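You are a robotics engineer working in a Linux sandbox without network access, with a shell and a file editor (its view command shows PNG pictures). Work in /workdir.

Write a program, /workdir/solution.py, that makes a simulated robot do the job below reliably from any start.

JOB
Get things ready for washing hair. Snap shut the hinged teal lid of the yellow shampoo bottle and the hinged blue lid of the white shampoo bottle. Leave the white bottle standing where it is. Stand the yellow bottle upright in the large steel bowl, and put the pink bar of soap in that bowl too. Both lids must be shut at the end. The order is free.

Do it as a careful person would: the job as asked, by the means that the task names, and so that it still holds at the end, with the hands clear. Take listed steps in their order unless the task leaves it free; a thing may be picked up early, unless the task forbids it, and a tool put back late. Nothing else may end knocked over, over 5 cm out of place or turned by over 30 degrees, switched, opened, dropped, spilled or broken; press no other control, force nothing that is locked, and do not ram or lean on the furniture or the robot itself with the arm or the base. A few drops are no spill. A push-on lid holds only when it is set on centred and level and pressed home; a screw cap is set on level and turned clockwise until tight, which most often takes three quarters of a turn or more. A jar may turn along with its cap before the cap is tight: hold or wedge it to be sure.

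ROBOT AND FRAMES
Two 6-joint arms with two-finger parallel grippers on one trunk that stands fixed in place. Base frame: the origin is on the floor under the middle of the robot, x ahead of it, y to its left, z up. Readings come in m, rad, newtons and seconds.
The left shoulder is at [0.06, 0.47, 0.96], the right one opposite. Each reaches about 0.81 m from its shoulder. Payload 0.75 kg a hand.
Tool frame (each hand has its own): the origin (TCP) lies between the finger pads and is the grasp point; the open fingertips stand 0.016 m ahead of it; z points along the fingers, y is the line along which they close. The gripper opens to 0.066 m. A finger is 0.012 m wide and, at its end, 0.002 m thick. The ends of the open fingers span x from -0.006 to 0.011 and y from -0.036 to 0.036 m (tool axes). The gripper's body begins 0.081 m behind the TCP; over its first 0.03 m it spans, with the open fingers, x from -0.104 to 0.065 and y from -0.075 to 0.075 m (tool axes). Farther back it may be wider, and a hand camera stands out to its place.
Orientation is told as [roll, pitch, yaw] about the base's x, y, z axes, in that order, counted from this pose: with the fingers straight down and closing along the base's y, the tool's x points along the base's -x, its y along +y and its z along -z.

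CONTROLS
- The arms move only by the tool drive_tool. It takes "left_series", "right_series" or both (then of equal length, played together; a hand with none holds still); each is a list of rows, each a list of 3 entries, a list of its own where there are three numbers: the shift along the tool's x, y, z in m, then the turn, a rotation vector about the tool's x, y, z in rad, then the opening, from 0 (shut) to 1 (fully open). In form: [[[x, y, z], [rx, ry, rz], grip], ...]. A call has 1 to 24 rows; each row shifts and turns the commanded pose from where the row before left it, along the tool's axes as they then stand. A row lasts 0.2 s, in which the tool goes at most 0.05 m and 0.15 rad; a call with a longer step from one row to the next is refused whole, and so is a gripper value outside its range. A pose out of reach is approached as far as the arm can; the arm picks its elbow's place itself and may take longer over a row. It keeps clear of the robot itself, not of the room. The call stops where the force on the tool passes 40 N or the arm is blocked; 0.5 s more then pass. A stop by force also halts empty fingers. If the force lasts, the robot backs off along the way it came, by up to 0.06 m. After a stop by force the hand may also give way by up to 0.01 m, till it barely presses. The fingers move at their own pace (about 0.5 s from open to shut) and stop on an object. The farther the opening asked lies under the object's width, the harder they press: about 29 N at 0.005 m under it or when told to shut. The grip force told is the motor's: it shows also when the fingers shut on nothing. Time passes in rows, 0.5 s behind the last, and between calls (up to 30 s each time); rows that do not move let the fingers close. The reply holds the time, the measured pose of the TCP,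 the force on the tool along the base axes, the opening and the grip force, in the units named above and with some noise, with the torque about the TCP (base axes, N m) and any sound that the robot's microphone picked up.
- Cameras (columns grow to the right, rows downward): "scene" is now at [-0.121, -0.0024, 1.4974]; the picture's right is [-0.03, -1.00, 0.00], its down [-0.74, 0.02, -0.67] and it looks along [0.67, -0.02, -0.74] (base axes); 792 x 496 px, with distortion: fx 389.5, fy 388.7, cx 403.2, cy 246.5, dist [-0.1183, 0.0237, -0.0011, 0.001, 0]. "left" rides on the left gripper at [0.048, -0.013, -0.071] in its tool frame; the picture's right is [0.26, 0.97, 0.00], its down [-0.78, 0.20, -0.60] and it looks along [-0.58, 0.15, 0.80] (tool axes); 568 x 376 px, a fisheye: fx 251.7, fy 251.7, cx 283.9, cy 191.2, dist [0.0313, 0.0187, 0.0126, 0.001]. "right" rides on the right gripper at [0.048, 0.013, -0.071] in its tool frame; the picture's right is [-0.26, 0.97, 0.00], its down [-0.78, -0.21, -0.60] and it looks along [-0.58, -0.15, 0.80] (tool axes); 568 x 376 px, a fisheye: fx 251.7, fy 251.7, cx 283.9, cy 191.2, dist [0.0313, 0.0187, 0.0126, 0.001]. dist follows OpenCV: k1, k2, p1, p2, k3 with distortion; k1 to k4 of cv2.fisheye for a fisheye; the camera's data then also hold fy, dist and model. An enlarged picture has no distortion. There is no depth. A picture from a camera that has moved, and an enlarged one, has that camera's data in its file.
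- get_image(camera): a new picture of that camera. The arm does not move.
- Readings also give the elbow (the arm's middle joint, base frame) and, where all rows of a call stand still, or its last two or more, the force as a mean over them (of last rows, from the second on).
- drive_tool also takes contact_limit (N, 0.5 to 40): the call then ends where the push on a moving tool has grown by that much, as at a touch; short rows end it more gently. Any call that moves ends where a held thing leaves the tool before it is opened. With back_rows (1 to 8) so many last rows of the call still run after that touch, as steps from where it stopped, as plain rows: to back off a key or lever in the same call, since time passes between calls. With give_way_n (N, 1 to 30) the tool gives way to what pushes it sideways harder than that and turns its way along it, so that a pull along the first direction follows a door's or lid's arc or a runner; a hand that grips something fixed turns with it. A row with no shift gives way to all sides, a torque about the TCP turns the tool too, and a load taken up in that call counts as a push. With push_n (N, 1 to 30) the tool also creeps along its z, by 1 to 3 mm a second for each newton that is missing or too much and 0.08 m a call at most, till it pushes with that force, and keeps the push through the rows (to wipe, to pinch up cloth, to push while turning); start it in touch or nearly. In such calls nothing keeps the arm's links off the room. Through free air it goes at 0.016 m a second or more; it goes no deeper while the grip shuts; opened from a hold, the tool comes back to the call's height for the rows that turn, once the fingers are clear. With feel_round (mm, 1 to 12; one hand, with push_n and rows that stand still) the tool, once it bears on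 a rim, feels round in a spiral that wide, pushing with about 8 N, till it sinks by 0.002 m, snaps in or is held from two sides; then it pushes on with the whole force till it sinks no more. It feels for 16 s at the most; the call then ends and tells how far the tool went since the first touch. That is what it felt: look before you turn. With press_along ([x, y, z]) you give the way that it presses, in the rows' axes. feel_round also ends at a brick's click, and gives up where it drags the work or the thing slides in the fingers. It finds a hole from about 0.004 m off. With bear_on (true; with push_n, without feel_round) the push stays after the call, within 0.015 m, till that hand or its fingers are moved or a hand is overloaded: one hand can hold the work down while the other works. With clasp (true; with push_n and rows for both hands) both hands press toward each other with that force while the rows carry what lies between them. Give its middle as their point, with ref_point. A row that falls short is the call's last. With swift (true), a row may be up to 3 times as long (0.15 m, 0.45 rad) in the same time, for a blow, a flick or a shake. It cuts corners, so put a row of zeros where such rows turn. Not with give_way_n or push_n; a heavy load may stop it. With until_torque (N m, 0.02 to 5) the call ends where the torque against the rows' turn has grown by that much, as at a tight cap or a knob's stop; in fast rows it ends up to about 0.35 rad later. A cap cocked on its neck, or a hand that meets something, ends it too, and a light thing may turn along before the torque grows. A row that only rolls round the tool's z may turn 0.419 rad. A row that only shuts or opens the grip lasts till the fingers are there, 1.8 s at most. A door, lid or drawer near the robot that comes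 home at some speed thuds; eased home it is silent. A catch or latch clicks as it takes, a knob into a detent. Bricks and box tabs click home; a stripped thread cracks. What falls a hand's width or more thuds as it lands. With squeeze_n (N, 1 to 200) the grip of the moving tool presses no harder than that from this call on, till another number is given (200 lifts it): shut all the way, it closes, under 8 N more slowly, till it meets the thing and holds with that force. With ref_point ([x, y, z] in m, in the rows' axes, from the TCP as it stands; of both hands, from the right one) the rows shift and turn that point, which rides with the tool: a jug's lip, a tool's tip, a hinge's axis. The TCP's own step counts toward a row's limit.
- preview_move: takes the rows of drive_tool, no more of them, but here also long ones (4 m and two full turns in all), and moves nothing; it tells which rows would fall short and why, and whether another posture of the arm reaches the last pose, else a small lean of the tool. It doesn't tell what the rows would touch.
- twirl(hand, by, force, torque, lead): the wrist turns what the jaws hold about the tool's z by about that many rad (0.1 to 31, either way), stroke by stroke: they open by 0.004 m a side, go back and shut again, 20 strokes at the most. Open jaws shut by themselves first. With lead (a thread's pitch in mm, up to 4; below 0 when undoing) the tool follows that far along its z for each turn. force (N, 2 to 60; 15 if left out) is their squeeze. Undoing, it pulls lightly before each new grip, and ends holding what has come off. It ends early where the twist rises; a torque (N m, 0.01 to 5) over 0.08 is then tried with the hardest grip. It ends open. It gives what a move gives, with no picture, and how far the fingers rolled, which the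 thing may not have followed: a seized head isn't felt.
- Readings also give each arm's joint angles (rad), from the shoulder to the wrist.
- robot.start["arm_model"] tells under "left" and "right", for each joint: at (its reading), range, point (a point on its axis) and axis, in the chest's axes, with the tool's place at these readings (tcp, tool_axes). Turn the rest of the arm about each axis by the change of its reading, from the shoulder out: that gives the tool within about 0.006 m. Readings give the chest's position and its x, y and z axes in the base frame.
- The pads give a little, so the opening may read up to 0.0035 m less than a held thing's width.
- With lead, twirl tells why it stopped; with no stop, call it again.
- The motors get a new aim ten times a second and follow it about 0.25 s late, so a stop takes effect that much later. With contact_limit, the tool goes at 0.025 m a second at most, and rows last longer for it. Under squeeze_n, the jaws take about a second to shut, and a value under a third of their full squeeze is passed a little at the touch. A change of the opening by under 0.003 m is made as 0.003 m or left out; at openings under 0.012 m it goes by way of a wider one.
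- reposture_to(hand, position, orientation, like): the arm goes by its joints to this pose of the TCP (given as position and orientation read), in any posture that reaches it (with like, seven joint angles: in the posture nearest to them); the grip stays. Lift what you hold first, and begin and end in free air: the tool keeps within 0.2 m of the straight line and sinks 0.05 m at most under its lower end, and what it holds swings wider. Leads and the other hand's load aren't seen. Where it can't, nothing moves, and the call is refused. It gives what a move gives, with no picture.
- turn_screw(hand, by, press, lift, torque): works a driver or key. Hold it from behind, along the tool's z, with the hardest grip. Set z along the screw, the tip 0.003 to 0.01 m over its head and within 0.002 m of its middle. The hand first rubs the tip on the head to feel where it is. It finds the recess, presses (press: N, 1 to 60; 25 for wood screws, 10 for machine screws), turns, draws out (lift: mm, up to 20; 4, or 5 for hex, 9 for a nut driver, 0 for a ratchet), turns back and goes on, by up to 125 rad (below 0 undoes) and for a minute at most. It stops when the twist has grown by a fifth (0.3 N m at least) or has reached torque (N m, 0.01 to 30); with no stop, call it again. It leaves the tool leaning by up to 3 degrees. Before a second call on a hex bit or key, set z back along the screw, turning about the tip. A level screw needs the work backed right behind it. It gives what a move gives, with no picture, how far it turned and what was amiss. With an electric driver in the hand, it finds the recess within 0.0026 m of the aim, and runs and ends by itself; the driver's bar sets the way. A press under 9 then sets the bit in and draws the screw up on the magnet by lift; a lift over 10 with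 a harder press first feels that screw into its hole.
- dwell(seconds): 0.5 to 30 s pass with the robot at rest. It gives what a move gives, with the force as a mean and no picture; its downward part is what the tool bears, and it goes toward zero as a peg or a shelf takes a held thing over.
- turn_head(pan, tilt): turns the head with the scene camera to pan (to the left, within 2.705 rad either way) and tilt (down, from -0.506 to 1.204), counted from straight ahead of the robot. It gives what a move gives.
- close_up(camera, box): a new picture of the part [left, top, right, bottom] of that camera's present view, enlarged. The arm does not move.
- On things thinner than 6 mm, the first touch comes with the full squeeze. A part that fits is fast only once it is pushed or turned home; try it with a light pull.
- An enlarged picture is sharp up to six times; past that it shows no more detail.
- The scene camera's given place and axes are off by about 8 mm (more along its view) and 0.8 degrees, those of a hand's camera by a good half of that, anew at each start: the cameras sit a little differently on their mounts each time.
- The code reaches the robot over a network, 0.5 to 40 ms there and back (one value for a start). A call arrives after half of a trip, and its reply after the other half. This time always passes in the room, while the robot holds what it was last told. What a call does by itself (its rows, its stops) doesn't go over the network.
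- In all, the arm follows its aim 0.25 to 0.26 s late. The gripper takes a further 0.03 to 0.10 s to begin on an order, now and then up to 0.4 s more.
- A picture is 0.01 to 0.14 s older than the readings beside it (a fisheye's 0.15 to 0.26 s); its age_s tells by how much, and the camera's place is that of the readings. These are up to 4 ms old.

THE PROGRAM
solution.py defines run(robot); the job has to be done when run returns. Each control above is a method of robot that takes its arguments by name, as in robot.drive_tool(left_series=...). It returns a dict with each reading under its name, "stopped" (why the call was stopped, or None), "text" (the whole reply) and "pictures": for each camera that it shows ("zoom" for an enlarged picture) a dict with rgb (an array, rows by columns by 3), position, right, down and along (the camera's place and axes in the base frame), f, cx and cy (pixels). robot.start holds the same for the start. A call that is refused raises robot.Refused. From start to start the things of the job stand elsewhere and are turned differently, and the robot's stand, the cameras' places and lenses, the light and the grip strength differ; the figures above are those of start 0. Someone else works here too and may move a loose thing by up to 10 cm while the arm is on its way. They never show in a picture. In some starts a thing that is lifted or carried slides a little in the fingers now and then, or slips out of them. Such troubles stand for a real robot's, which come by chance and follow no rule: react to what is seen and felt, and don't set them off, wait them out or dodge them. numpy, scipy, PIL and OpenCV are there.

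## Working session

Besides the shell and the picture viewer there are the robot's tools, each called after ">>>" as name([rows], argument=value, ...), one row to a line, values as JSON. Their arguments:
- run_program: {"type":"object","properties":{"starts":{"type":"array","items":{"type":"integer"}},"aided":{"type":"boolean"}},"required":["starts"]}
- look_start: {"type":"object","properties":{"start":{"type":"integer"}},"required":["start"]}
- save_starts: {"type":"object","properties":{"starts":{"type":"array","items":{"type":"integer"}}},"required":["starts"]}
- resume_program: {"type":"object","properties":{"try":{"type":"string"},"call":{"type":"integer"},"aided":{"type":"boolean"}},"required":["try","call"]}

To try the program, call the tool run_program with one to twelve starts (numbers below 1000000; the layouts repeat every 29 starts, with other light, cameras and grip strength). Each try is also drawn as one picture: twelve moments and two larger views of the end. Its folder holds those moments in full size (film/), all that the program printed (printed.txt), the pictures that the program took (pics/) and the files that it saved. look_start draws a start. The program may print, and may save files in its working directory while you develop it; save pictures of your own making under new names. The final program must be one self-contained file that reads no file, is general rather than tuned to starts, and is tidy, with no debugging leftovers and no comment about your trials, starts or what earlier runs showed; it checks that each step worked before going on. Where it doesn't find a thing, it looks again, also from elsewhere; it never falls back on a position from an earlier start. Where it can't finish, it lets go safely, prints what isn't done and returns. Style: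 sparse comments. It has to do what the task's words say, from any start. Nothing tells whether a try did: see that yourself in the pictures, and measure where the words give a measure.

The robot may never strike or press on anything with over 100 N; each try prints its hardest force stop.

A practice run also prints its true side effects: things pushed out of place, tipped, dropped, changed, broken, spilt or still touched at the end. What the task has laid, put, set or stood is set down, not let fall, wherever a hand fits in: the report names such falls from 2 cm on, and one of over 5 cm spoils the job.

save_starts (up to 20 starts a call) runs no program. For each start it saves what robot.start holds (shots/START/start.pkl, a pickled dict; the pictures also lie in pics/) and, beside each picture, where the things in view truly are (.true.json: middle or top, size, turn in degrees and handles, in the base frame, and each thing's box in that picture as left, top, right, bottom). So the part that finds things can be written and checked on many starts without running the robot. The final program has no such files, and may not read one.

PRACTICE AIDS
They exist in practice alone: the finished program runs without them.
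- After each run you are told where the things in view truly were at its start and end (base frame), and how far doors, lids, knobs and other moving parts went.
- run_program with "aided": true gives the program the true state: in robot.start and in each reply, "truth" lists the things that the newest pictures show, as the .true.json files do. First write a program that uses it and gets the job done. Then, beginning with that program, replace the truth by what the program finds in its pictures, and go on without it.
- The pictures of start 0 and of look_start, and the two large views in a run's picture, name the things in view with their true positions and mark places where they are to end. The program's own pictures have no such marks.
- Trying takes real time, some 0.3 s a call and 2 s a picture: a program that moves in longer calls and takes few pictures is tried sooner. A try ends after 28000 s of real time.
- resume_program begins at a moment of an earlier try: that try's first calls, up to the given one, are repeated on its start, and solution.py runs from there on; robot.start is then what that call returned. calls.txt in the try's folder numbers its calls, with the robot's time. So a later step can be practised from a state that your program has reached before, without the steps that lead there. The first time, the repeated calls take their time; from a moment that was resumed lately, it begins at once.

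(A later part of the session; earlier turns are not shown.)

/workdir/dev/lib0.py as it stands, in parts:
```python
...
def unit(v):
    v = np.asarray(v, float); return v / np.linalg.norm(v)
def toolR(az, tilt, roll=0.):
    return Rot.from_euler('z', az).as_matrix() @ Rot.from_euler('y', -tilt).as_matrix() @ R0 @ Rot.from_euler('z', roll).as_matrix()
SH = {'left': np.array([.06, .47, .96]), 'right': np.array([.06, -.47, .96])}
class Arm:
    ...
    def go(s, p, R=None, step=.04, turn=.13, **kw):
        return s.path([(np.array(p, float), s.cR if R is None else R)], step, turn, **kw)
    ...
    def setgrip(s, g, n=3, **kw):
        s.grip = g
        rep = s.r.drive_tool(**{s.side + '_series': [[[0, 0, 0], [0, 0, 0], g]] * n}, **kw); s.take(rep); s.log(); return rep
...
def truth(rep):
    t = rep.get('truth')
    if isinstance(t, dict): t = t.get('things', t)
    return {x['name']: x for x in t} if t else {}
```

>>> run_program(starts=[0], aided=true)

```text
start 0: the program crashed; ended at 11 s after 10 calls; force stops 0; side effects: none; picture: runs/003_start0/film.png
truly, at the start (base frame, m): shampoo bottle flip lid middle [0.552, -0.24, 1.066], turned to 100.0 degrees (shut 0.0, open 150.0); junior shampoo bottle flip lid middle [0.493, 0.345, 1.064], turned to 110.0 degrees (shut 0.0, open 150.0); junior shampoo bottle middle [0.516, 0.323, 0.947], turned 46.0 degrees; steel mixing bowl middle [0.521, -0.005, 0.912], turned 83.0 degrees; bar of soap middle [0.481, 0.228, 0.865], turned -165.0 degrees; shampoo bottle middle [0.58, -0.24, 0.947], turned 90.0 degrees
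truly, at the end (base frame, m): shampoo bottle flip lid middle [0.552, -0.24, 1.066], turned to 100.0 degrees (shut 0.0, open 150.0); junior shampoo bottle flip lid middle [0.493, 0.345, 1.064], turned to 110.0 degrees (shut 0.0, open 150.0); junior shampoo bottle middle [0.516, 0.323, 0.947], turned 46.0 degrees; steel mixing bowl middle [0.521, -0.005, 0.912], turned 83.0 degrees; bar of soap middle [0.481, 0.228, 0.865], turned -165.0 degrees; bottle cap middle [0.775, 0.44, 0.94], turned -72.0 degrees; left table drawer middle [0.608, 0.35, 0.751], slid to 0.0 (shut 0.0, open 0.32); vanilla extract bottle middle [0.775, 0.44, 0.897], turned -72.0 degrees
truly, parts that move: shampoo bottle flip lid turns from 0 (shut) to 150 (open) degrees: 100 at the start, 100 to 100 on the way, 100 at the end; junior shampoo bottle flip lid turns from 0 (shut) to 150 (open) degrees: 110 at the start, 110 to 110 on the way, 110 at the end; left table drawer slides from 0 (shut) to 320 (open) mm: 0 at the start, 0 to 0 on the way, 0 at the end
md [0.27 0.52 1.2 ] err mm [-1.   5.8  0.2] rot deg [-0.8  0.1  0.1] F [ -8.   -2.3 -12.7] open 0.0 None
left t 6.6 cmd [0.27 0.52 1.2 ] err mm [-0.9  5.9  0.5] rot deg [-0.8  0.1  0.1] F [ -7.3  -2.6 -11.9] open 0.0659 None
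t: 7.7
left_position: [0.2691, 0.5259, 1.2007]
left_orientation: [-0.014, 0.0, 0.002]
left_force: [-6.8, -2.2, -10.5]
left_torque: [0.16, -0.21, 0.06]
left_opening: 0.0659
left_grip_force: 0.2
left_joint angles: [-0.272, -0.356, 0.0, 1.447, 0.016, 2.056, -0.265]
left_elbow: [0.0132, 0.4571, 1.262]
right_position: [0.2718, -0.5199, 1.1962]
right_orientation: [0.005, 0.016, -0.005]
right_force: [2.5, -0.4, -4.1]
right_torque: [-0.12, -0.29, -0.04]
right_opening: 0.0659
right_grip_force: 0.1
right_joint angles: [-0.232, -0.353, 0.0, 1.461, 0.002, 2.051, -0.227]
right_elbow: [0.0141, -0.4591, 1.2619]
chest position: [0.0, 0.0, 0.9602]
chest axes: [[1.0, 0.0, 0.0], [0.0, 1.0, 0.0], [0.0, 0.0, 1.0]]
head pan, tilt: [-0.002, 0.75] dict_keys([])
taken
{'name': 'shampoo bottle flip lid', 'centre': [0.552, -0.24, 1.066], 'handles': [[0.552, -0.24, 1.088]], 'moves': 'turns', 'axis': [0.0, -1.0, 0.0], 'pivot': [0.559, -0.24, 1.046], 'now': 100.0, 'shut_open': [0.0, 150.0]}
{'name': 'junior shampoo bottle flip lid', 'centre': [0.493, 0.345, 1.064], 'handles': [[0.491, 0.348, 1.086]], 'moves': 'turns', 'axis': [-0.7, -0.72, 0.0], 'pivot': [0.501, 0.337, 1.046], 'now': 110.0, 'shut_open': [0.0, 150.0]}
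{'name': 'junior shampoo bottle', 'centre': [0.516, 0.323, 0.947], 'size': [0.076, 0.044, 0.195], 'yaw': 46.0, 'tilt': 0, 'foot_top_z': [0.85, 1.045]}
{'name': 'steel mixing bowl', 'centre': [0.521, -0.005, 0.912], 'size': [0.26, 0.256, 0.125], 'yaw': 83.0, 'tilt': 0, 'foot_top_z': [0.85, 0.975]}
{'name': 'bar of soap', 'centre': [0.481, 0.228, 0.865], 'size': [0.087, 0.057, 0.03], 'yaw': -165.0, 'tilt': 0, 'foot_top_z': [0.85, 0.88]}
left t 9.7 cmd [0.4546 0.3428 1.1427] err mm [-3.   3.4  3.4] rot deg [-0.9 -0.  -0.1] F [1.6 1.1 8.2] open 0.0659 None
left t 11.1 cmd [0.4362 0.3487 1.1126] err mm [ 3.   1.6 -4.9] rot deg [-0.2  1.4 -0.1] F [12.4 -4.3  5.1] open 0.0659 None
Traceback (most recent call last):
  File "solution.py", line 68, in run
    c = np.array(T[n]['centre']); c[2] = 1.05
                 ~^^^
KeyError: 'shampoo bottle'
```

```bash
cd /workdir && cat >> dev/lib0.py <<'E'
def project(pic, P):
    P = np.atleast_2d(np.asarray(P, float)) - pic['position']
    x, y, z = P @ pic['right'], P @ pic['down'], P @ pic['along']
    d = pic.get('dist'); fy = pic.get('fy', pic['f'])
    if pic.get('model') == 'fisheye':
        r = np.hypot(x, y) + 1e-12; t = np.arctan2(r, z)
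        td = t * (1 + d[0] * t**2 + d[1] * t**4 + d[2] * t**6 + d[3] * t**8)
        u, v = x / r * td, y / r * td
    else:
        u, v = x / z, y / z
        if d is not None:
            r2 = u * u + v * v; k = 1 + d[0] * r2 + d[1] * r2**2 + d[4] * r2**3
            u, v = u * k + 2 * d[2] * u * v + d[3] * (r2 + 2 * u * u), v * k + d[2] * (r2 + 2 * v * v) + 2 * d[3] * u * v
    return np.stack([pic['f'] * u + pic['cx'], fy * v + pic['cy']], -1)
def zoom(robot, cam, pic, P, size):
    c = project(pic, P)[0]; h = size / np.linalg.norm(P - pic['position']) * pic['f'] / 2
    return robot.close_up(camera=cam, box=[int(c[0]-h), int(c[1]-h), int(c[0]+h), int(c[1]+h)])
E
cat > dev/e1.py <<'E'
def run(robot):
    L, R = Arm(robot, 'left'), Arm(robot, 'right')
    rep = L.go([.27, .52, 1.2], toolR(0, 0))
    R.go([.27, -.52, 1.2], toolR(0, 0))
    rep = robot.turn_head(pan=0, tilt=.75)
    rep = robot.get_image(camera='scene'); pic = rep['pictures']['scene']
    T = truth(rep)
    W = np.array(T['shampoo bottle flip lid']['pivot']) + [.021, 0, 0]
    Y = np.array(T['junior shampoo bottle']['centre']); Y[2] = 1.046
    for P, s in ((W, .14), (Y, .14), (W - [0, 0, .07], .3), (Y - [0, 0, .07], .3), (np.array(T['steel mixing bowl']['centre']), .34), (np.array(T['bar of soap']['centre']), .14)):
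        z = zoom(robot, 'scene', pic, P, s)
        print(z['text'], {k: (v if k != 'rgb' else v.shape) for k, v in z['pictures']['zoom'].items()})
    for A, c in ((L, Y), (R, W)):
        d = c - SH[A.side]; az = np.arctan2(d[1], d[0]); u = np.array([np.cos(az), np.sin(az), 0])
        for tilt in (.8, 1.2):
            Q = toolR(az, tilt)
            rep = A.go(c - Q[:, 2] * .09 + [0, 0, .03], Q)
            robot.get_image(camera=A.side)
        A.setgrip(0)
        robot.get_image(camera=A.side)
    pic = robot.get_image(camera='scene')['pictures']['scene']
    zoom(robot, 'scene', pic, L.p - L.R[:, 2] * .05, .35)
    zoom(robot, 'scene', pic, R.p - R.R[:, 2] * .05, .35)
E
cat dev/lib0.py dev/e1.py > solution.py
```

```text
(no output)
```

>>> run_program(starts=[0], aided=true)

```text
start 0: the program ran to its end; ended at 16 s after 25 calls; force stops 0; side effects: none; picture: runs/004_start0/film.png
truly, at the start (base frame, m): shampoo bottle flip lid middle [0.552, -0.24, 1.066], turned to 100.0 degrees (shut 0.0, open 150.0); junior shampoo bottle flip lid middle [0.493, 0.345, 1.064], turned to 110.0 degrees (shut 0.0, open 150.0); junior shampoo bottle middle [0.516, 0.323, 0.947], turned 46.0 degrees; steel mixing bowl middle [0.521, -0.005, 0.912], turned 83.0 degrees; bar of soap middle [0.481, 0.228, 0.865], turned -165.0 degrees; shampoo bottle middle [0.58, -0.24, 0.947], turned 90.0 degrees
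truly, at the end (base frame, m): shampoo bottle flip lid middle [0.552, -0.24, 1.066], turned to 100.0 degrees (shut 0.0, open 150.0); junior shampoo bottle flip lid middle [0.493, 0.345, 1.064], turned to 110.0 degrees (shut 0.0, open 150.0); junior shampoo bottle middle [0.516, 0.323, 0.947], turned 46.0 degrees; steel mixing bowl middle [0.521, -0.005, 0.912], turned 83.0 degrees; bar of soap middle [0.481, 0.228, 0.865], turned -165.0 degrees; shampoo bottle middle [0.58, -0.24, 0.947], turned 90.0 degrees; funnel middle [0.764, -0.054, 0.963], turned -100.0 degrees; right table drawer middle [0.608, -0.35, 0.751], slid to 0.0 (shut 0.0, open 0.32); teaspoon measure middle [0.758, -0.435, 0.852], turned -8.0 degrees; bottle cap middle [0.775, 0.44, 0.94], turned -72.0 degrees; cobalt dropper bottle middle [0.765, -0.049, 0.907], turned -90.0 degrees; left bulb wall of the blue bottle middle [0.805, -0.122, 0.884], slid to -0.0 (shut 0.0, open 0.004); right bulb wall of the blue bottle middle [0.804, -0.117, 0.884], slid to -0.0 (shut 0.0, open 0.004); left table drawer middle [0.608, 0.35, 0.751], slid to 0.0 (shut 0.0, open 0.32); half-teaspoon measure middle [0.755, -0.486, 0.852], turned -2.0 degrees; vanilla extract bottle middle [0.775, 0.44, 0.897], turned -72.0 degrees
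truly, parts that move: shampoo bottle flip lid turns from 0 (shut) to 150 (open) degrees: 100 at the start, 100 to 100 on the way, 100 at the end; junior shampoo bottle flip lid turns from 0 (shut) to 150 (open) degrees: 110 at the start, 110 to 110 on the way, 110 at the end; left table drawer slides from 0 (shut) to 320 (open) mm: 0 at the start, 0 to 0 on the way, 0 at the end; right table drawer slides from 0 (shut) to 320 (open) mm: 0 at the start, 0 to 0 on the way, 0 at the end; left bulb wall of the blue bottle slides from 0 (shut) to 4 (open) mm: -0 at the start, -0 to -0 on the way, -0 at the end; right bulb wall of the blue bottle slides from 0 (shut) to 4 (open) mm: -0 at the start, -0 to -0 on the way, -0 at the end
7]), 'right': array([-0.0015, -1.    ,  0.    ]), 'down': array([-0.6825,  0.001 , -0.7309]), 'along': array([ 0.7309, -0.0011, -0.6825]), 'f': 2983.3, 'cx': -470.1, 'cy': 764.0, 'age_s': 0.099, 'rgb': (498, 792, 3)}
7.47 times; it has an f, cx and cy of its own {'position': array([-0.1165, -0.0001,  1.5047]), 'right': array([-0.0015, -1.    ,  0.    ]), 'down': array([-0.6825,  0.001 , -0.7309]), 'along': array([ 0.7309, -0.0011, -0.6825]), 'f': 2910.5, 'cx': 1622.1, 'cy': 615.3, 'age_s': 0.092, 'rgb': (498, 792, 3)}
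3.75 times; it has an f, cx and cy of its own {'position': array([-0.1165, -0.0001,  1.5047]), 'right': array([-0.0015, -1.    ,  0.    ]), 'down': array([-0.6825,  0.001 , -0.7309]), 'along': array([ 0.7309, -0.0011, -0.6825]), 'f': 1459.5, 'cx': -8.2, 'cy': 403.8, 'age_s': 0.075, 'rgb': (498, 792, 3)}
3.61 times; it has an f, cx and cy of its own {'position': array([-0.1165, -0.0001,  1.5047]), 'right': array([-0.0015, -1.    ,  0.    ]), 'down': array([-0.6825,  0.001 , -0.7309]), 'along': array([ 0.7309, -0.0011, -0.6825]), 'f': 1404.8, 'cx': 960.5, 'cy': 330.1, 'age_s': 0.092, 'rgb': (498, 792, 3)}
3.24 times; it has an f, cx and cy of its own {'position': array([-0.1165, -0.0001,  1.5047]), 'right': array([-0.0015, -1.    ,  0.    ]), 'down': array([-0.6825,  0.001 , -0.7309]), 'along': array([ 0.7309, -0.0011, -0.6825]), 'f': 1262.4, 'cx': 391.7, 'cy': 253.8, 'age_s': 0.075, 'rgb': (498, 792, 3)}
8.01 times; it has an f, cx and cy of its own {'position': array([-0.1165, -0.0001,  1.5047]), 'right': array([-0.0015, -1.    ,  0.    ]), 'down': array([-0.6825,  0.001 , -0.7309]), 'along': array([ 0.7309, -0.0011, -0.6825]), 'f': 3121.0, 'cx': 1221.8, 'cy': 35.9, 'age_s': 0.091, 'rgb': (498, 792, 3)}
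left t 6.9 cmd [0.4546 0.3428 1.1387] err mm [-4.8  6.8  7.7] rot deg [-0.8 -0.1  0. ] F [1.3 0.2 6.9] open 0.0659 None
left t 8.3 cmd [0.4362 0.3487 1.1086] err mm [ 2.9  2.7 -4.4] rot deg [-0.2  1.3  0. ] F [13.  -4.9  3.6] open 0.0659 None
left t 9.9 cmd [0.4362 0.3487 1.1086] err mm [ 2.   2.9 -5.3] rot deg [-0.3  1.   0.3] F [12.  -3.3  2.9] open 0.0 None
right t 12.5 cmd [ 0.521  -0.2661  1.1387] err mm [-3.1 -3.8 -0.6] rot deg [-0.3  0.7 -0.4] F [-12.6  -6.   -6.6] open 0.0659 None
right t 14.2 cmd [ 0.5033 -0.2739  1.1086] err mm [  3.5   1.4 -11.4] rot deg [-0.9  1.5 -0.1] F [13.5  5.4  1.3] open 0.0659 None
right t 15.8 cmd [ 0.5033 -0.2739  1.1086] err mm [  3.6   0.7 -11.5] rot deg [-0.9  1.  -0.1] F [13.3  6.6  2.4] open 0.0 None
```

```bash
cd /workdir && ls runs/004_start0 runs/004_start0/pics runs/004_start0/film; cat runs/004_start0/calls.txt | cut -c1-150 | head -8; cat > dev/mont.py <<'E'
import sys, numpy as np
from PIL import Image, ImageDraw
out, cols, w = sys.argv[1], int(sys.argv[2]), int(sys.argv[3])
ims = [Image.open(f).convert('RGB') for f in sys.argv[4:]]
ims = [i.resize((w, int(i.height * w / i.width)), Image.LANCZOS) for i in ims]
h = max(i.height for i in ims); rows = -(-len(ims) // cols)
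M = Image.new('RGB', (cols * w, rows * h))
for k, (i, f) in enumerate(zip(ims, sys.argv[4:])):
    ImageDraw.Draw(i).text((3, 3), '/'.join(f.split('/')[1:]), fill=(255, 0, 0))
    M.paste(i, (k % cols * w, k // cols * h))
M.save(out)
E
python3 dev/mont.py pics/a.png 2 792 $(ls runs/004_start0/pics/*zoom*.png | head -6)
python3 dev/mont.py pics/b.png 3 568 $(ls runs/004_start0/pics/*{left,right}.png | grep -v 000_) $(ls runs/004_start0/pics/*zoom*.png | tail -2)  $(ls runs/004_start0/pics/*scene*.png | tail -1)
```

```text
runs/004_start0:
calls.txt
film
film.png
pics
printed.txt
solution.py

runs/004_start0/film:
00_0s.png
01_0s.png
02_5s.png
03_5s.png
04_10s.png
05_10s.png
06_16s.png
07_16s.png
08_16s.png
09_16s.png
10_16s.png
11_16s.png

runs/004_start0/pics:
000_left.json
000_left.png
000_right.json
000_right.png
000_scene.json
000_scene.png
004_scene.json
004_scene.png
005_zoom.json
005_zoom.png
006_zoom.json
006_zoom.png
007_zoom.json
007_zoom.png
008_zoom.json
008_zoom.png
009_zoom.json
009_zoom.png
010_zoom.json
010_zoom.png
012_left.json
012_left.png
014_left.json
014_left.png
017_left.json
017_left.png
019_right.json
019_right.png
021_right.json
021_right.png
024_right.json
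024_right.png
025_scene.json
025_scene.png
026_zoom.json
026_zoom.png
027_zoom.json
027_zoom.png
1 2.6 s drive_tool
2 3.5 s drive_tool
3 4.6 s turn_head
4 4.7 s get_image
5 4.7 s close_up
6 4.8 s close_up
7 4.8 s close_up
8 4.9 s close_up
```

View /workdir/pics/a.png

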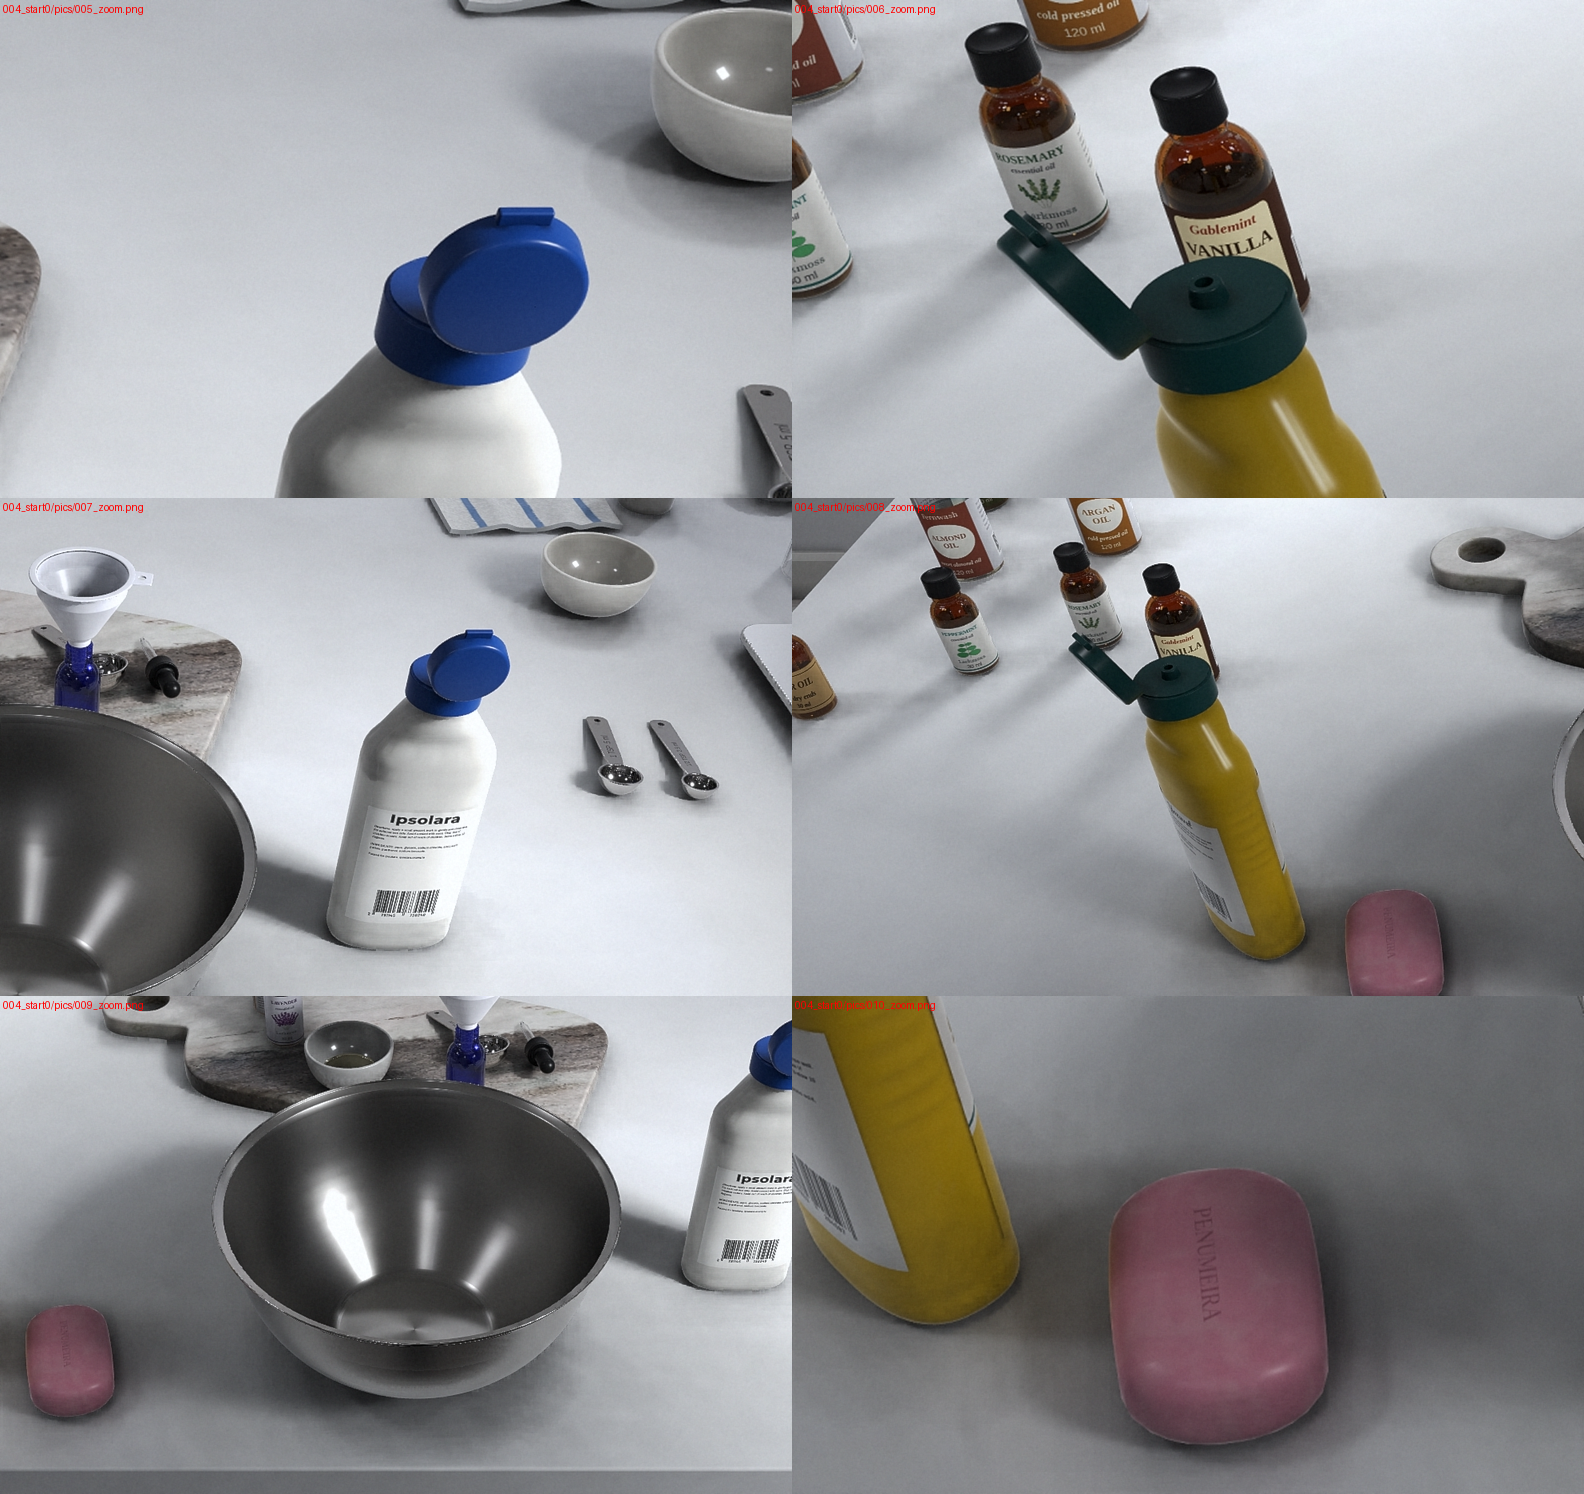

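View /workdir/pics/b.png

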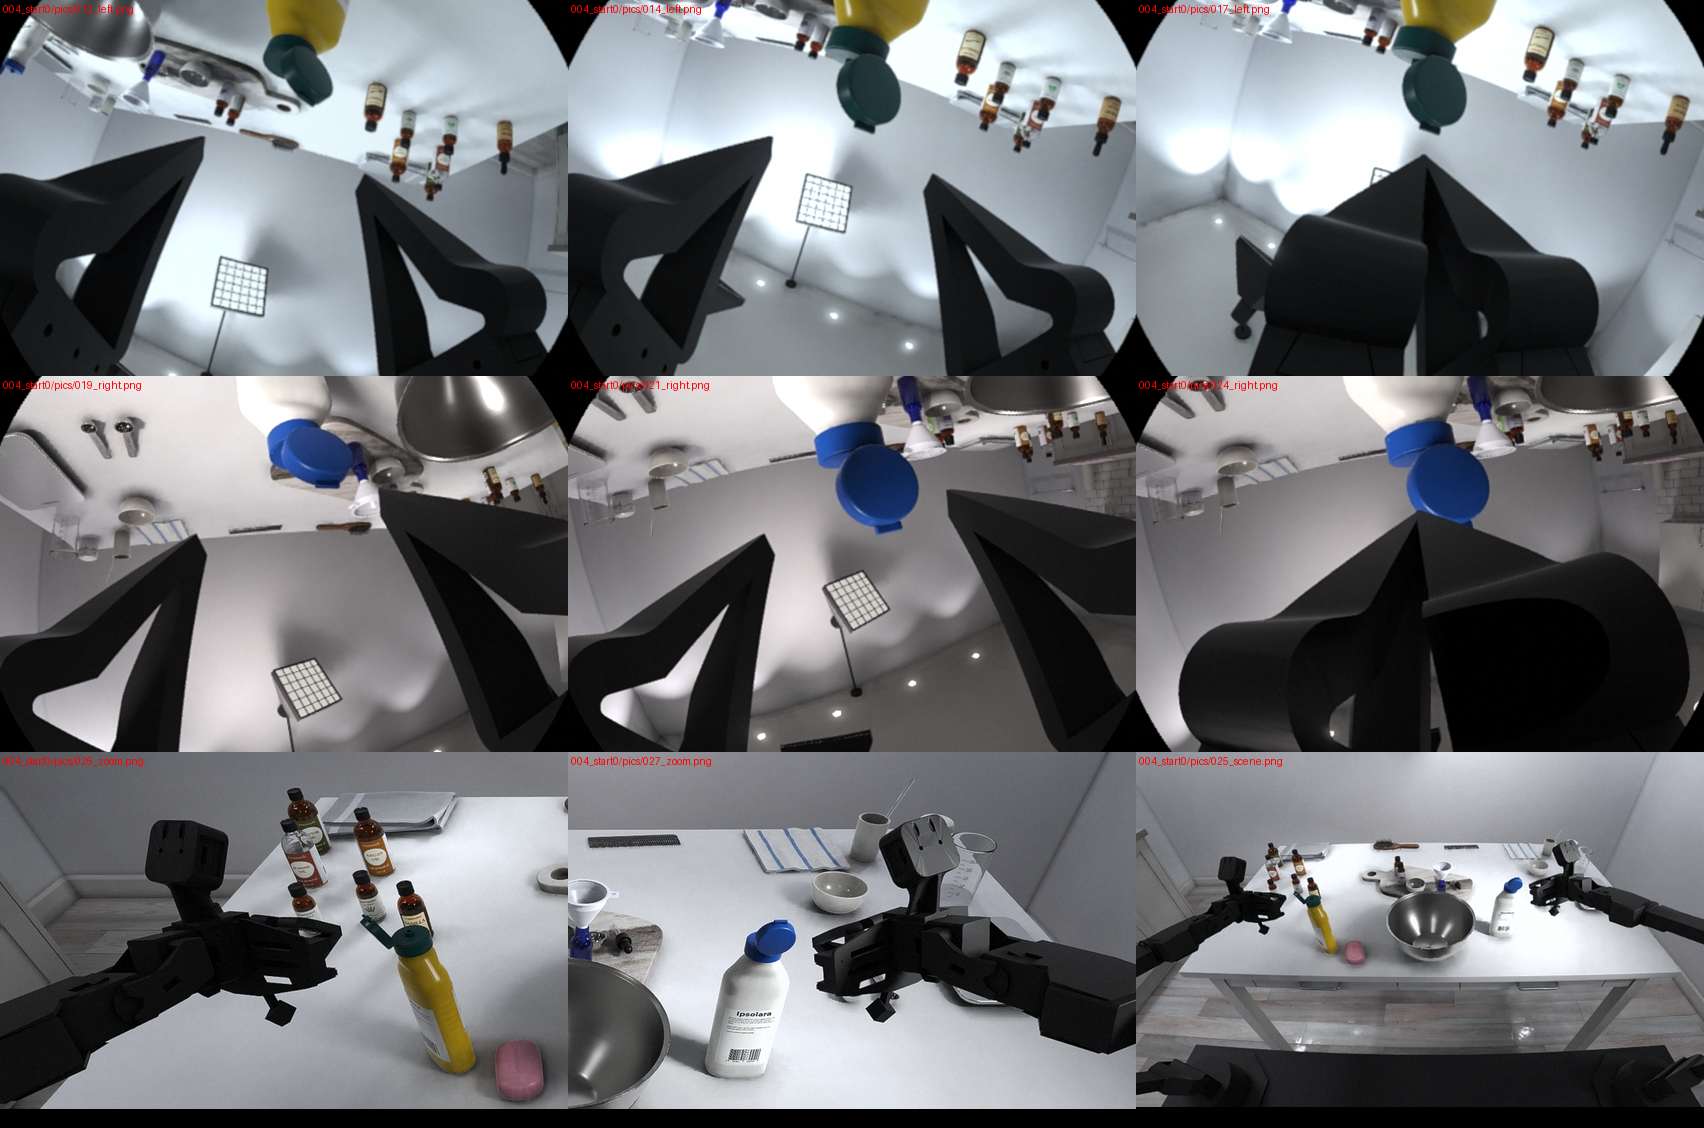

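```bash
cd /workdir && cat > dev/e2.py <<'E'
def fine(A, p, R=None, n=2):
    p = np.array(p, float)
    A.go(p, R)
    for i in range(n):
        e = p - A.p
        if np.linalg.norm(e) < .002: break
        A.go(A.cp + e)
def state(robot, A, name):
    rep = robot.get_image(camera=A.side); T = truth(rep)
    print('   ', [(n, t.get('now'), t['centre'], t.get('tilt')) for n, t in T.items() if name in n])
def run(robot):
    L, R = Arm(robot, 'left'), Arm(robot, 'right')
    rep = L.go([.27, .52, 1.2], toolR(0, 0))
    rep = robot.turn_head(pan=0, tilt=.75)
    rep = robot.get_image(camera='scene'); pic = rep['pictures']['scene']
    T = truth(rep)
    for A, name in ((R, 'shampoo bottle flip lid'), (L, 'junior shampoo bottle flip lid')):
        lid = T[name]; piv = np.array(lid['pivot']); ax = unit(lid['axis'])
        u = np.cross([0, 0, 1], ax); c = piv + .021 * u
        d = c - SH[A.side]; az = np.arctan2(d[1], d[0])
        Q = toolR(az, .6); tip = Q[:, 2] * .016; Z = np.array([0, 0, 1.])
        A.grip = 0
        A.go(piv - .04 * u + .09 * Z - tip, Q)
        fine(A, piv - .04 * u + .03 * Z - tip); off = A.cp - (piv - .04 * u + .03 * Z - tip)
        state(robot, A, 'shampoo')
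        for a, h in ((-.02, .03), (-.005, .03), (.01, .03), (.025, .028), (.028, .018)):
            rep = A.go(piv + a * u + h * Z - tip + off, step=.005)
            print('tip', (A.p + A.R[:, 2] * .016 - piv) @ np.array([u, ax, Z]).T)
            state(robot, A, 'shampoo')
        for h in (.008, 0, -.01, -.02, -.03, -.04):
            rep = A.go(piv + .028 * u + h * Z - tip + off, step=.004)
            print('tip', (A.p + A.R[:, 2] * .016 - piv) @ np.array([u, ax, Z]).T, [k for k in rep if 'sound' in k or 'heard' in k], rep['text'][-80:])
            state(robot, A, 'shampoo')
            if rep['stopped'] or 'click' in rep['text']: print(rep['text'], rep.keys()); break
        A.go(A.cp + .08 * Z)
        state(robot, A, 'shampoo')
E
cat dev/lib0.py dev/e2.py > solution.py
```

```text
(no output)
```

>>> run_program(starts=[0], aided=true)

```text
start 0: the program ran to its end; ended at 43 s after 61 calls; force stops 0; side effects: shampoo tipped; picture: runs/005_start0/film.png
truly, at the start (base frame, m): shampoo bottle flip lid middle [0.552, -0.24, 1.066], turned to 100.0 degrees (shut 0.0, open 150.0); junior shampoo bottle flip lid middle [0.493, 0.345, 1.064], turned to 110.0 degrees (shut 0.0, open 150.0); junior shampoo bottle middle [0.516, 0.323, 0.947], turned 46.0 degrees; steel mixing bowl middle [0.521, -0.005, 0.912], turned 83.0 degrees; bar of soap middle [0.481, 0.228, 0.865], turned -165.0 degrees; shampoo bottle middle [0.58, -0.24, 0.947], turned 90.0 degrees
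truly, at the end (base frame, m): shampoo bottle flip lid middle [0.58, -0.24, 1.052], turned to 5.1 degrees (shut 0.0, open 150.0); junior shampoo bottle flip lid middle [0.687, 0.169, 0.908], turned to 128.7 degrees (shut 0.0, open 150.0); junior shampoo bottle middle [0.603, 0.244, 0.872], turned 48.0 degrees; steel mixing bowl middle [0.521, -0.005, 0.912], turned 83.0 degrees; bar of soap middle [0.481, 0.228, 0.865], turned -165.0 degrees; shampoo bottle middle [0.58, -0.24, 0.947], turned 90.0 degrees; funnel middle [0.764, -0.054, 0.963], turned -100.0 degrees; bottle cap middle [0.775, 0.44, 0.94], turned -72.0 degrees; cobalt dropper bottle middle [0.765, -0.049, 0.907], turned -90.0 degrees; left bulb wall of the blue bottle middle [0.805, -0.122, 0.884], slid to -0.0 (shut 0.0, open 0.004); left table drawer middle [0.608, 0.35, 0.751], slid to 0.0 (shut 0.0, open 0.32); vanilla extract bottle middle [0.775, 0.44, 0.897], turned -72.0 degrees; teaspoon measure middle [0.758, -0.435, 0.852], turned -8.0 degrees; right table drawer middle [0.608, -0.35, 0.751], slid to 0.0 (shut 0.0, open 0.32); dropper middle [0.854, -0.112, 0.876], turned -81.0 degrees; half-teaspoon measure middle [0.755, -0.486, 0.852], turned -2.0 degrees
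truly, parts that move: shampoo bottle flip lid turns from 0 (shut) to 150 (open) degrees: 100 at the start, 3.6 to 100 on the way, 5.1 at the end; junior shampoo bottle flip lid turns from 0 (shut) to 150 (open) degrees: 110 at the start, 110 to 131.6 on the way, 128.7 at the end; right table drawer slides from 0 (shut) to 320 (open) mm: 0 at the start, 0 to 0 on the way, 0 at the end; left bulb wall of the blue bottle slides from 0 (shut) to 4 (open) mm: -0 at the start, -0 to -0 on the way, -0 at the end; left table drawer slides from 0 (shut) to 320 (open) mm: 0 at the start, 0 to 0 on the way, 0 at the end; right bulb wall of the blue bottle slides from 0 (shut) to 4 (open) mm: -0 at the start, -0 to -0 on the way, -0 at the end
, -0.24, 1.052], None), ('junior shampoo bottle flip lid', 128.7, [0.687, 0.169, 0.908], None), ('junior shampoo bottle', None, [0.603, 0.244, 0.872], 90), ('shampoo bottle', None, [0.58, -0.24, 0.947], 0)]
left t 38.3 cmd [0.51   0.3187 1.0514] err mm [0.5 0.8 6.2] rot deg [-0.9 -0.3 -0.1] F [2.7 1.  7.3] open 0.0 None
tip [ 0.0273  0.002  -0.0015] [] .0, 0.0, 0.0], [0.0, 1.0, 0.0], [0.0, 0.0, 1.0]]
head pan, tilt: [-0.002, 0.752]
    [('shampoo bottle flip lid', 5.1, [0.58, -0.24, 1.052], None), ('junior shampoo bottle flip lid', 128.7, [0.687, 0.169, 0.908], None), ('junior shampoo bottle', None, [0.603, 0.244, 0.872], 90), ('shampoo bottle', None, [0.58, -0.24, 0.947], 0)]
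left t 39.5 cmd [0.51   0.3187 1.0414] err mm [0.6 0.9 6.3] rot deg [-0.9 -0.3 -0.1] F [ 3.  -0.4  8.2] open 0.0 None
tip [ 0.0273  0.0019 -0.0114] [] .0, 0.0, 0.0], [0.0, 1.0, 0.0], [0.0, 0.0, 1.0]]
head pan, tilt: [-0.002, 0.752]
    [('shampoo bottle flip lid', 5.1, [0.58, -0.24, 1.052], None), ('junior shampoo bottle flip lid', 128.7, [0.687, 0.169, 0.908], None), ('junior shampoo bottle', None, [0.603, 0.244, 0.872], 90), ('shampoo bottle', None, [0.58, -0.24, 0.947], 0)]
left t 40.7 cmd [0.51   0.3187 1.0314] err mm [0.9 0.6 6.4] rot deg [-0.9 -0.3 -0. ] F [3.1 0.4 7.1] open 0.0 None
tip [ 0.0277  0.0019 -0.0213] [] .0, 0.0, 0.0], [0.0, 1.0, 0.0], [0.0, 0.0, 1.0]]
head pan, tilt: [-0.002, 0.752]
    [('shampoo bottle flip lid', 5.1, [0.58, -0.24, 1.052], None), ('junior shampoo bottle flip lid', 128.7, [0.687, 0.169, 0.908], None), ('junior shampoo bottle', None, [0.603, 0.244, 0.872], 90), ('shampoo bottle', None, [0.58, -0.24, 0.947], 0)]
left t 41.9 cmd [0.51   0.3187 1.0214] err mm [0.5 0.4 5.3] rot deg [-0.9 -0.3 -0.1] F [2.7 0.5 7.1] open 0.0 None
tip [ 0.0276  0.0023 -0.0324] [] .0, 0.0, 0.0], [0.0, 1.0, 0.0], [0.0, 0.0, 1.0]]
head pan, tilt: [-0.002, 0.752]
    [('shampoo bottle flip lid', 5.1, [0.58, -0.24, 1.052], None), ('junior shampoo bottle flip lid', 128.7, [0.687, 0.169, 0.908], None), ('junior shampoo bottle', None, [0.603, 0.244, 0.872], 90), ('shampoo bottle', None, [0.58, -0.24, 0.947], 0)]
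left t 43.1 cmd [0.51   0.3187 1.1014] err mm [  1.5  -0.6 -17. ] rot deg [-0.2  1.9 -0.3] F [-1.1 -0.2 -9.2] open 0.0 None
    [('shampoo bottle flip lid', 5.1, [0.58, -0.24, 1.052], None), ('junior shampoo bottle flip lid', 128.7, [0.687, 0.169, 0.908], None), ('junior shampoo bottle', None, [0.603, 0.244, 0.872], 90), ('shampoo bottle', None, [0.58, -0.24, 0.947], 0)]
```

```bash
cd /workdir && python3 - <<'E'
import re
for l in open('runs/005_start0/printed.txt'):
    l=l.rstrip()
    if l.startswith('head'): continue
    if l.startswith('tip'): l=l[:l.index(']')+1]
    l=l.replace('shampoo bottle','B').replace('flip lid','lid').replace('junior','j')
    print(l[:170])
    if 'left t 3' in l and float(l.split()[2])>34: break
E
python3 dev/mont.py pics/a.png 4 480 $(ls runs/005_start0/pics/*{right,left}.png | grep -v 000_ | sort | head -18)
```

```text
left t 2.6 cmd [0.27 0.52 1.2 ] err mm [-0.9  3.5  0.4] rot deg [-0.8  0.1 -0.2] F [ -8.3  -2.  -14.8] open 0.0659 None
right t 5.9 cmd [ 0.5107 -0.2437  1.1492] err mm [-2.5 -2.6 -1.4] rot deg [-0.6  0.8 -0.2] F [-13.   -8.2  -8.1] open 0.0 None
right t 6.8 cmd [ 0.5107 -0.2437  1.0892] err mm [ 3.5  1.7 -8.7] rot deg [-1.1  1.2 -0.2] F [13.2  6.2  5.8] open 0.0 None
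right t 7.6 cmd [ 0.5073 -0.2453  1.0979] err mm [  4.2   1.8 -17.6] rot deg [-1.3  1.7 -0.2] F [ 7.9  3.8 -5.1] open 0.0 None
right t 8.3 cmd [ 0.5065 -0.2455  1.1068] err mm [  4.1   1.4 -19.8] rot deg [-1.4  2.  -0.3] F [ 2.6  1.8 -8.3] open 0.0 None
    [('B lid', 100.0, [0.552, -0.24, 1.066], None), ('j B lid', 110.0, [0.493, 0.345, 1.064], None), ('j B', None, [0.516, 0.323, 0.947], 0), ('B', None, [0.58, -0.24, 0.
right t 9.9 cmd [ 0.5265 -0.2455  1.1068] err mm [-2.4  0.3 -0.8] rot deg [-0.5 -0.1 -0.2] F [-15.3  -6.3  -8.7] open 0.0 None
tip [-0.0266  0.0017  0.0468]
    [('B lid', 100.0, [0.552, -0.24, 1.066], None), ('j B lid', 110.0, [0.493, 0.345, 1.064], None), ('j B', None, [0.516, 0.323, 0.947], 0), ('B', None, [0.58, -0.24, 0.
right t 11.3 cmd [ 0.5415 -0.2455  1.1068] err mm [-2.3  0.6 -0.6] rot deg [-0.5 -0.1 -0.2] F [-15.8  -7.1  -8.4] open 0.0 None
tip [-0.0115  0.0014  0.047 ]
    [('B lid', 98.1, [0.552, -0.24, 1.066], None), ('j B lid', 110.0, [0.493, 0.345, 1.064], None), ('j B', None, [0.516, 0.323, 0.947], 0), ('B', None, [0.58, -0.24, 0.9
right t 12.7 cmd [ 0.5565 -0.2455  1.1068] err mm [-1.8  0.9  1.3] rot deg [-0.3 -0.3 -0.1] F [-16.4  -6.2  -6.6] open 0.0 None
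tip [0.004  0.001  0.0489]
    [('B lid', 77.6, [0.56, -0.24, 1.067], None), ('j B lid', 110.0, [0.493, 0.345, 1.064], None), ('j B', None, [0.516, 0.323, 0.947], 0), ('B', None, [0.58, -0.24, 0.94
right t 14.1 cmd [ 0.5715 -0.2455  1.1048] err mm [-2.4  0.5 -1.5] rot deg [-0.4  0.1 -0.2] F [-17.4  -7.7  -8.8] open 0.0 None
tip [0.0184 0.0015 0.0441]
    [('B lid', 54.1, [0.568, -0.24, 1.065], None), ('j B lid', 110.0, [0.493, 0.345, 1.064], None), ('j B', None, [0.516, 0.323, 0.947], 0), ('B', None, [0.58, -0.24, 0.9
right t 15.3 cmd [ 0.5745 -0.2455  1.0948] err mm [-1.   1.2  3.9] rot deg [-0.3 -0.3 -0.3] F [1.  0.5 6.8] open 0.0 None
tip [0.0228 0.0008 0.0395]
    [('B lid', 44.0, [0.572, -0.24, 1.063], None), ('j B lid', 110.0, [0.493, 0.345, 1.064], None), ('j B', None, [0.516, 0.323, 0.947], 0), ('B', None, [0.58, -0.24, 0.9
right t 16.5 cmd [ 0.5745 -0.2455  1.0848] err mm [0.1 1.3 1.3] rot deg [-0.4 -0.1 -0.2] F [3.1 2.1 6.4] open 0.0 None
tip [0.0239 0.0007 0.0269]
    [('B lid', 22.0, [0.577, -0.24, 1.057], None), ('j B lid', 110.0, [0.493, 0.345, 1.064], None), ('j B', None, [0.516, 0.323, 0.947], 0), ('B', None, [0.58, -0.24, 0.9
right t 17.7 cmd [ 0.5745 -0.2455  1.0768] err mm [1.6 1.3 2.3] rot deg [-0.3 -0.4 -0.2] F [11.6  5.9 13.4] open 0.0 None
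tip [0.0255 0.0006 0.0199]
    [('B lid', 4.7, [0.581, -0.24, 1.052], None), ('j B lid', 110.0, [0.493, 0.345, 1.064], None), ('j B', None, [0.516, 0.323, 0.947], 0), ('B', None, [0.581, -0.24, 0.9
right t 18.9 cmd [ 0.5745 -0.2455  1.0668] err mm [ 1.8  1.1 12.1] rot deg [ 0.2 -1.6 -0.3] F [11.9  6.  17.9] open 0.0 None
tip [0.0259 0.0007 0.0199]
    [('B lid', 4.4, [0.582, -0.24, 1.052], None), ('j B lid', 110.0, [0.493, 0.345, 1.064], None), ('j B', None, [0.516, 0.323, 0.947], 0), ('B', None, [0.581, -0.24, 0.9
right t 20.1 cmd [ 0.5745 -0.2455  1.0568] err mm [ 1.5  0.9 21.9] rot deg [ 0.7 -2.7 -0.3] F [ 9.9  4.1 21.8] open 0.0 None
tip [0.0259 0.0008 0.0199]
    [('B lid', 4.2, [0.582, -0.24, 1.052], None), ('j B lid', 110.0, [0.493, 0.345, 1.064], None), ('j B', None, [0.516, 0.323, 0.947], 0), ('B', None, [0.581, -0.24, 0.9
right t 21.3 cmd [ 0.5745 -0.2455  1.0468] err mm [ 2.4  0.5 31.5] rot deg [ 1.2 -3.9 -0.3] F [11.4  4.3 28.9] open 0.0 None
tip [0.027  0.0011 0.0198]
    [('B lid', 3.9, [0.583, -0.24, 1.052], None), ('j B lid', 110.0, [0.493, 0.345, 1.064], None), ('j B', None, [0.516, 0.323, 0.947], 0), ('B', None, [0.581, -0.24, 0.9
right t 22.5 cmd [ 0.5745 -0.2455  1.0368] err mm [ 3.9  0.3 41.5] rot deg [ 1.7 -5.1 -0.2] F [13.5  5.3 33.6] open 0.0 None
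tip [0.0288 0.0012 0.02  ]
    [('B lid', 3.6, [0.585, -0.24, 1.052], None), ('j B lid', 110.0, [0.493, 0.345, 1.064], None), ('j B', None, [0.516, 0.323, 0.947], 0), ('B', None, [0.582, -0.24, 0.9
right t 23.7 cmd [ 0.5745 -0.2455  1.1168] err mm [-0.8  0.1 -2.6] rot deg [-0.4  0.1 -0.2] F [-17.7  -8.   -8.6] open 0.0 None
    [('B lid', 5.1, [0.58, -0.24, 1.052], None), ('j B lid', 110.0, [0.493, 0.345, 1.064], None), ('j B', None, [0.516, 0.323, 0.947], 0), ('B', None, [0.58, -0.24, 0.947
left t 25.7 cmd [0.4637 0.3677 1.1492] err mm [-1.5  3.4  4.8] rot deg [-0.9 -0.1  0.4] F [0.1 0.9 6.4] open 0.0 None
left t 26.6 cmd [0.4637 0.3677 1.0892] err mm [1.9 1.6 1.4] rot deg [-0.8  0.2  0.1] F [ 6.7 -2.4  7.1] open 0.0 None
left t 27.4 cmd [0.4619 0.366  1.0878] err mm [ 2.4  1.6 -2.2] rot deg [-0.7  0.5 -0. ] F [10.6 -0.8  6.3] open 0.0 None
left t 28.1 cmd [0.4613 0.3661 1.0914] err mm [ 1.8  1.1 -6.6] rot deg [-0.7  0.8 -0.1] F [ 3.7  0.  -2.1] open 0.0 None
    [('B lid', 5.1, [0.58, -0.24, 1.052], None), ('j B lid', 110.0, [0.493, 0.345, 1.064], None), ('j B', None, [0.516, 0.323, 0.947], 0), ('B', None, [0.58, -0.24, 0.947
left t 29.5 cmd [0.4756 0.3522 1.0914] err mm [-2.1  2.7 -1.3] rot deg [-0.8  0.2 -0.1] F [-12.8   4.6  -9.3] open 0.0 None
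tip [-0.024   0.0025  0.0309]
    [('B lid', 5.1, [0.58, -0.24, 1.052], None), ('j B lid', 110.0, [0.493, 0.345, 1.064], None), ('j B', None, [0.516, 0.323, 0.947], 0), ('B', None, [0.58, -0.24, 0.947
left t 30.9 cmd [0.4864 0.3417 1.0914] err mm [-3.1  2.4 -1. ] rot deg [-0.7  0.2 -0.1] F [-14.1   5.7  -8.6] open 0.0 None
tip [-0.0095  0.0034  0.0312]
    [('B lid', 5.1, [0.58, -0.24, 1.052], None), ('j B lid', 118.9, [0.503, 0.335, 1.065], None), ('j B', None, [0.521, 0.318, 0.948], 4), ('B', None, [0.58, -0.24, 0.947
left t 32.1 cmd [0.4971 0.3312 1.0914] err mm [-2.7  3.2 -0.2] rot deg [-0.8  0.2 -0. ] F [-13.4   5.8  -9.6] open 0.0 None
tip [0.0053 0.0026 0.032 ]
    [('B lid', 5.1, [0.58, -0.24, 1.052], None), ('j B lid', 124.3, [0.514, 0.325, 1.066], None), ('j B', None, [0.527, 0.313, 0.949], 9), ('B', None, [0.58, -0.24, 0.947
left t 33.5 cmd [0.5079 0.3208 1.0894] err mm [-2.3  2.1 -2. ] rot deg [-0.7  0.4 -0.1] F [-14.5   6.5  -7.6] open 0.0 None
tip [0.0213 0.0031 0.0282]
    [('B lid', 5.1, [0.58, -0.24, 1.052], None), ('j B lid', 131.6, [0.605, 0.244, 1.041], None), ('j B', None, [0.568, 0.275, 0.934], 43), ('B', None, [0.58, -0.24, 0.94
left t 34.7 cmd [0.51   0.3187 1.0794] err mm [-0.3  1.9  5.5] rot deg [-0.9 -0.3 -0.1] F [2.3 0.4 7.2] open 0.0 None
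```

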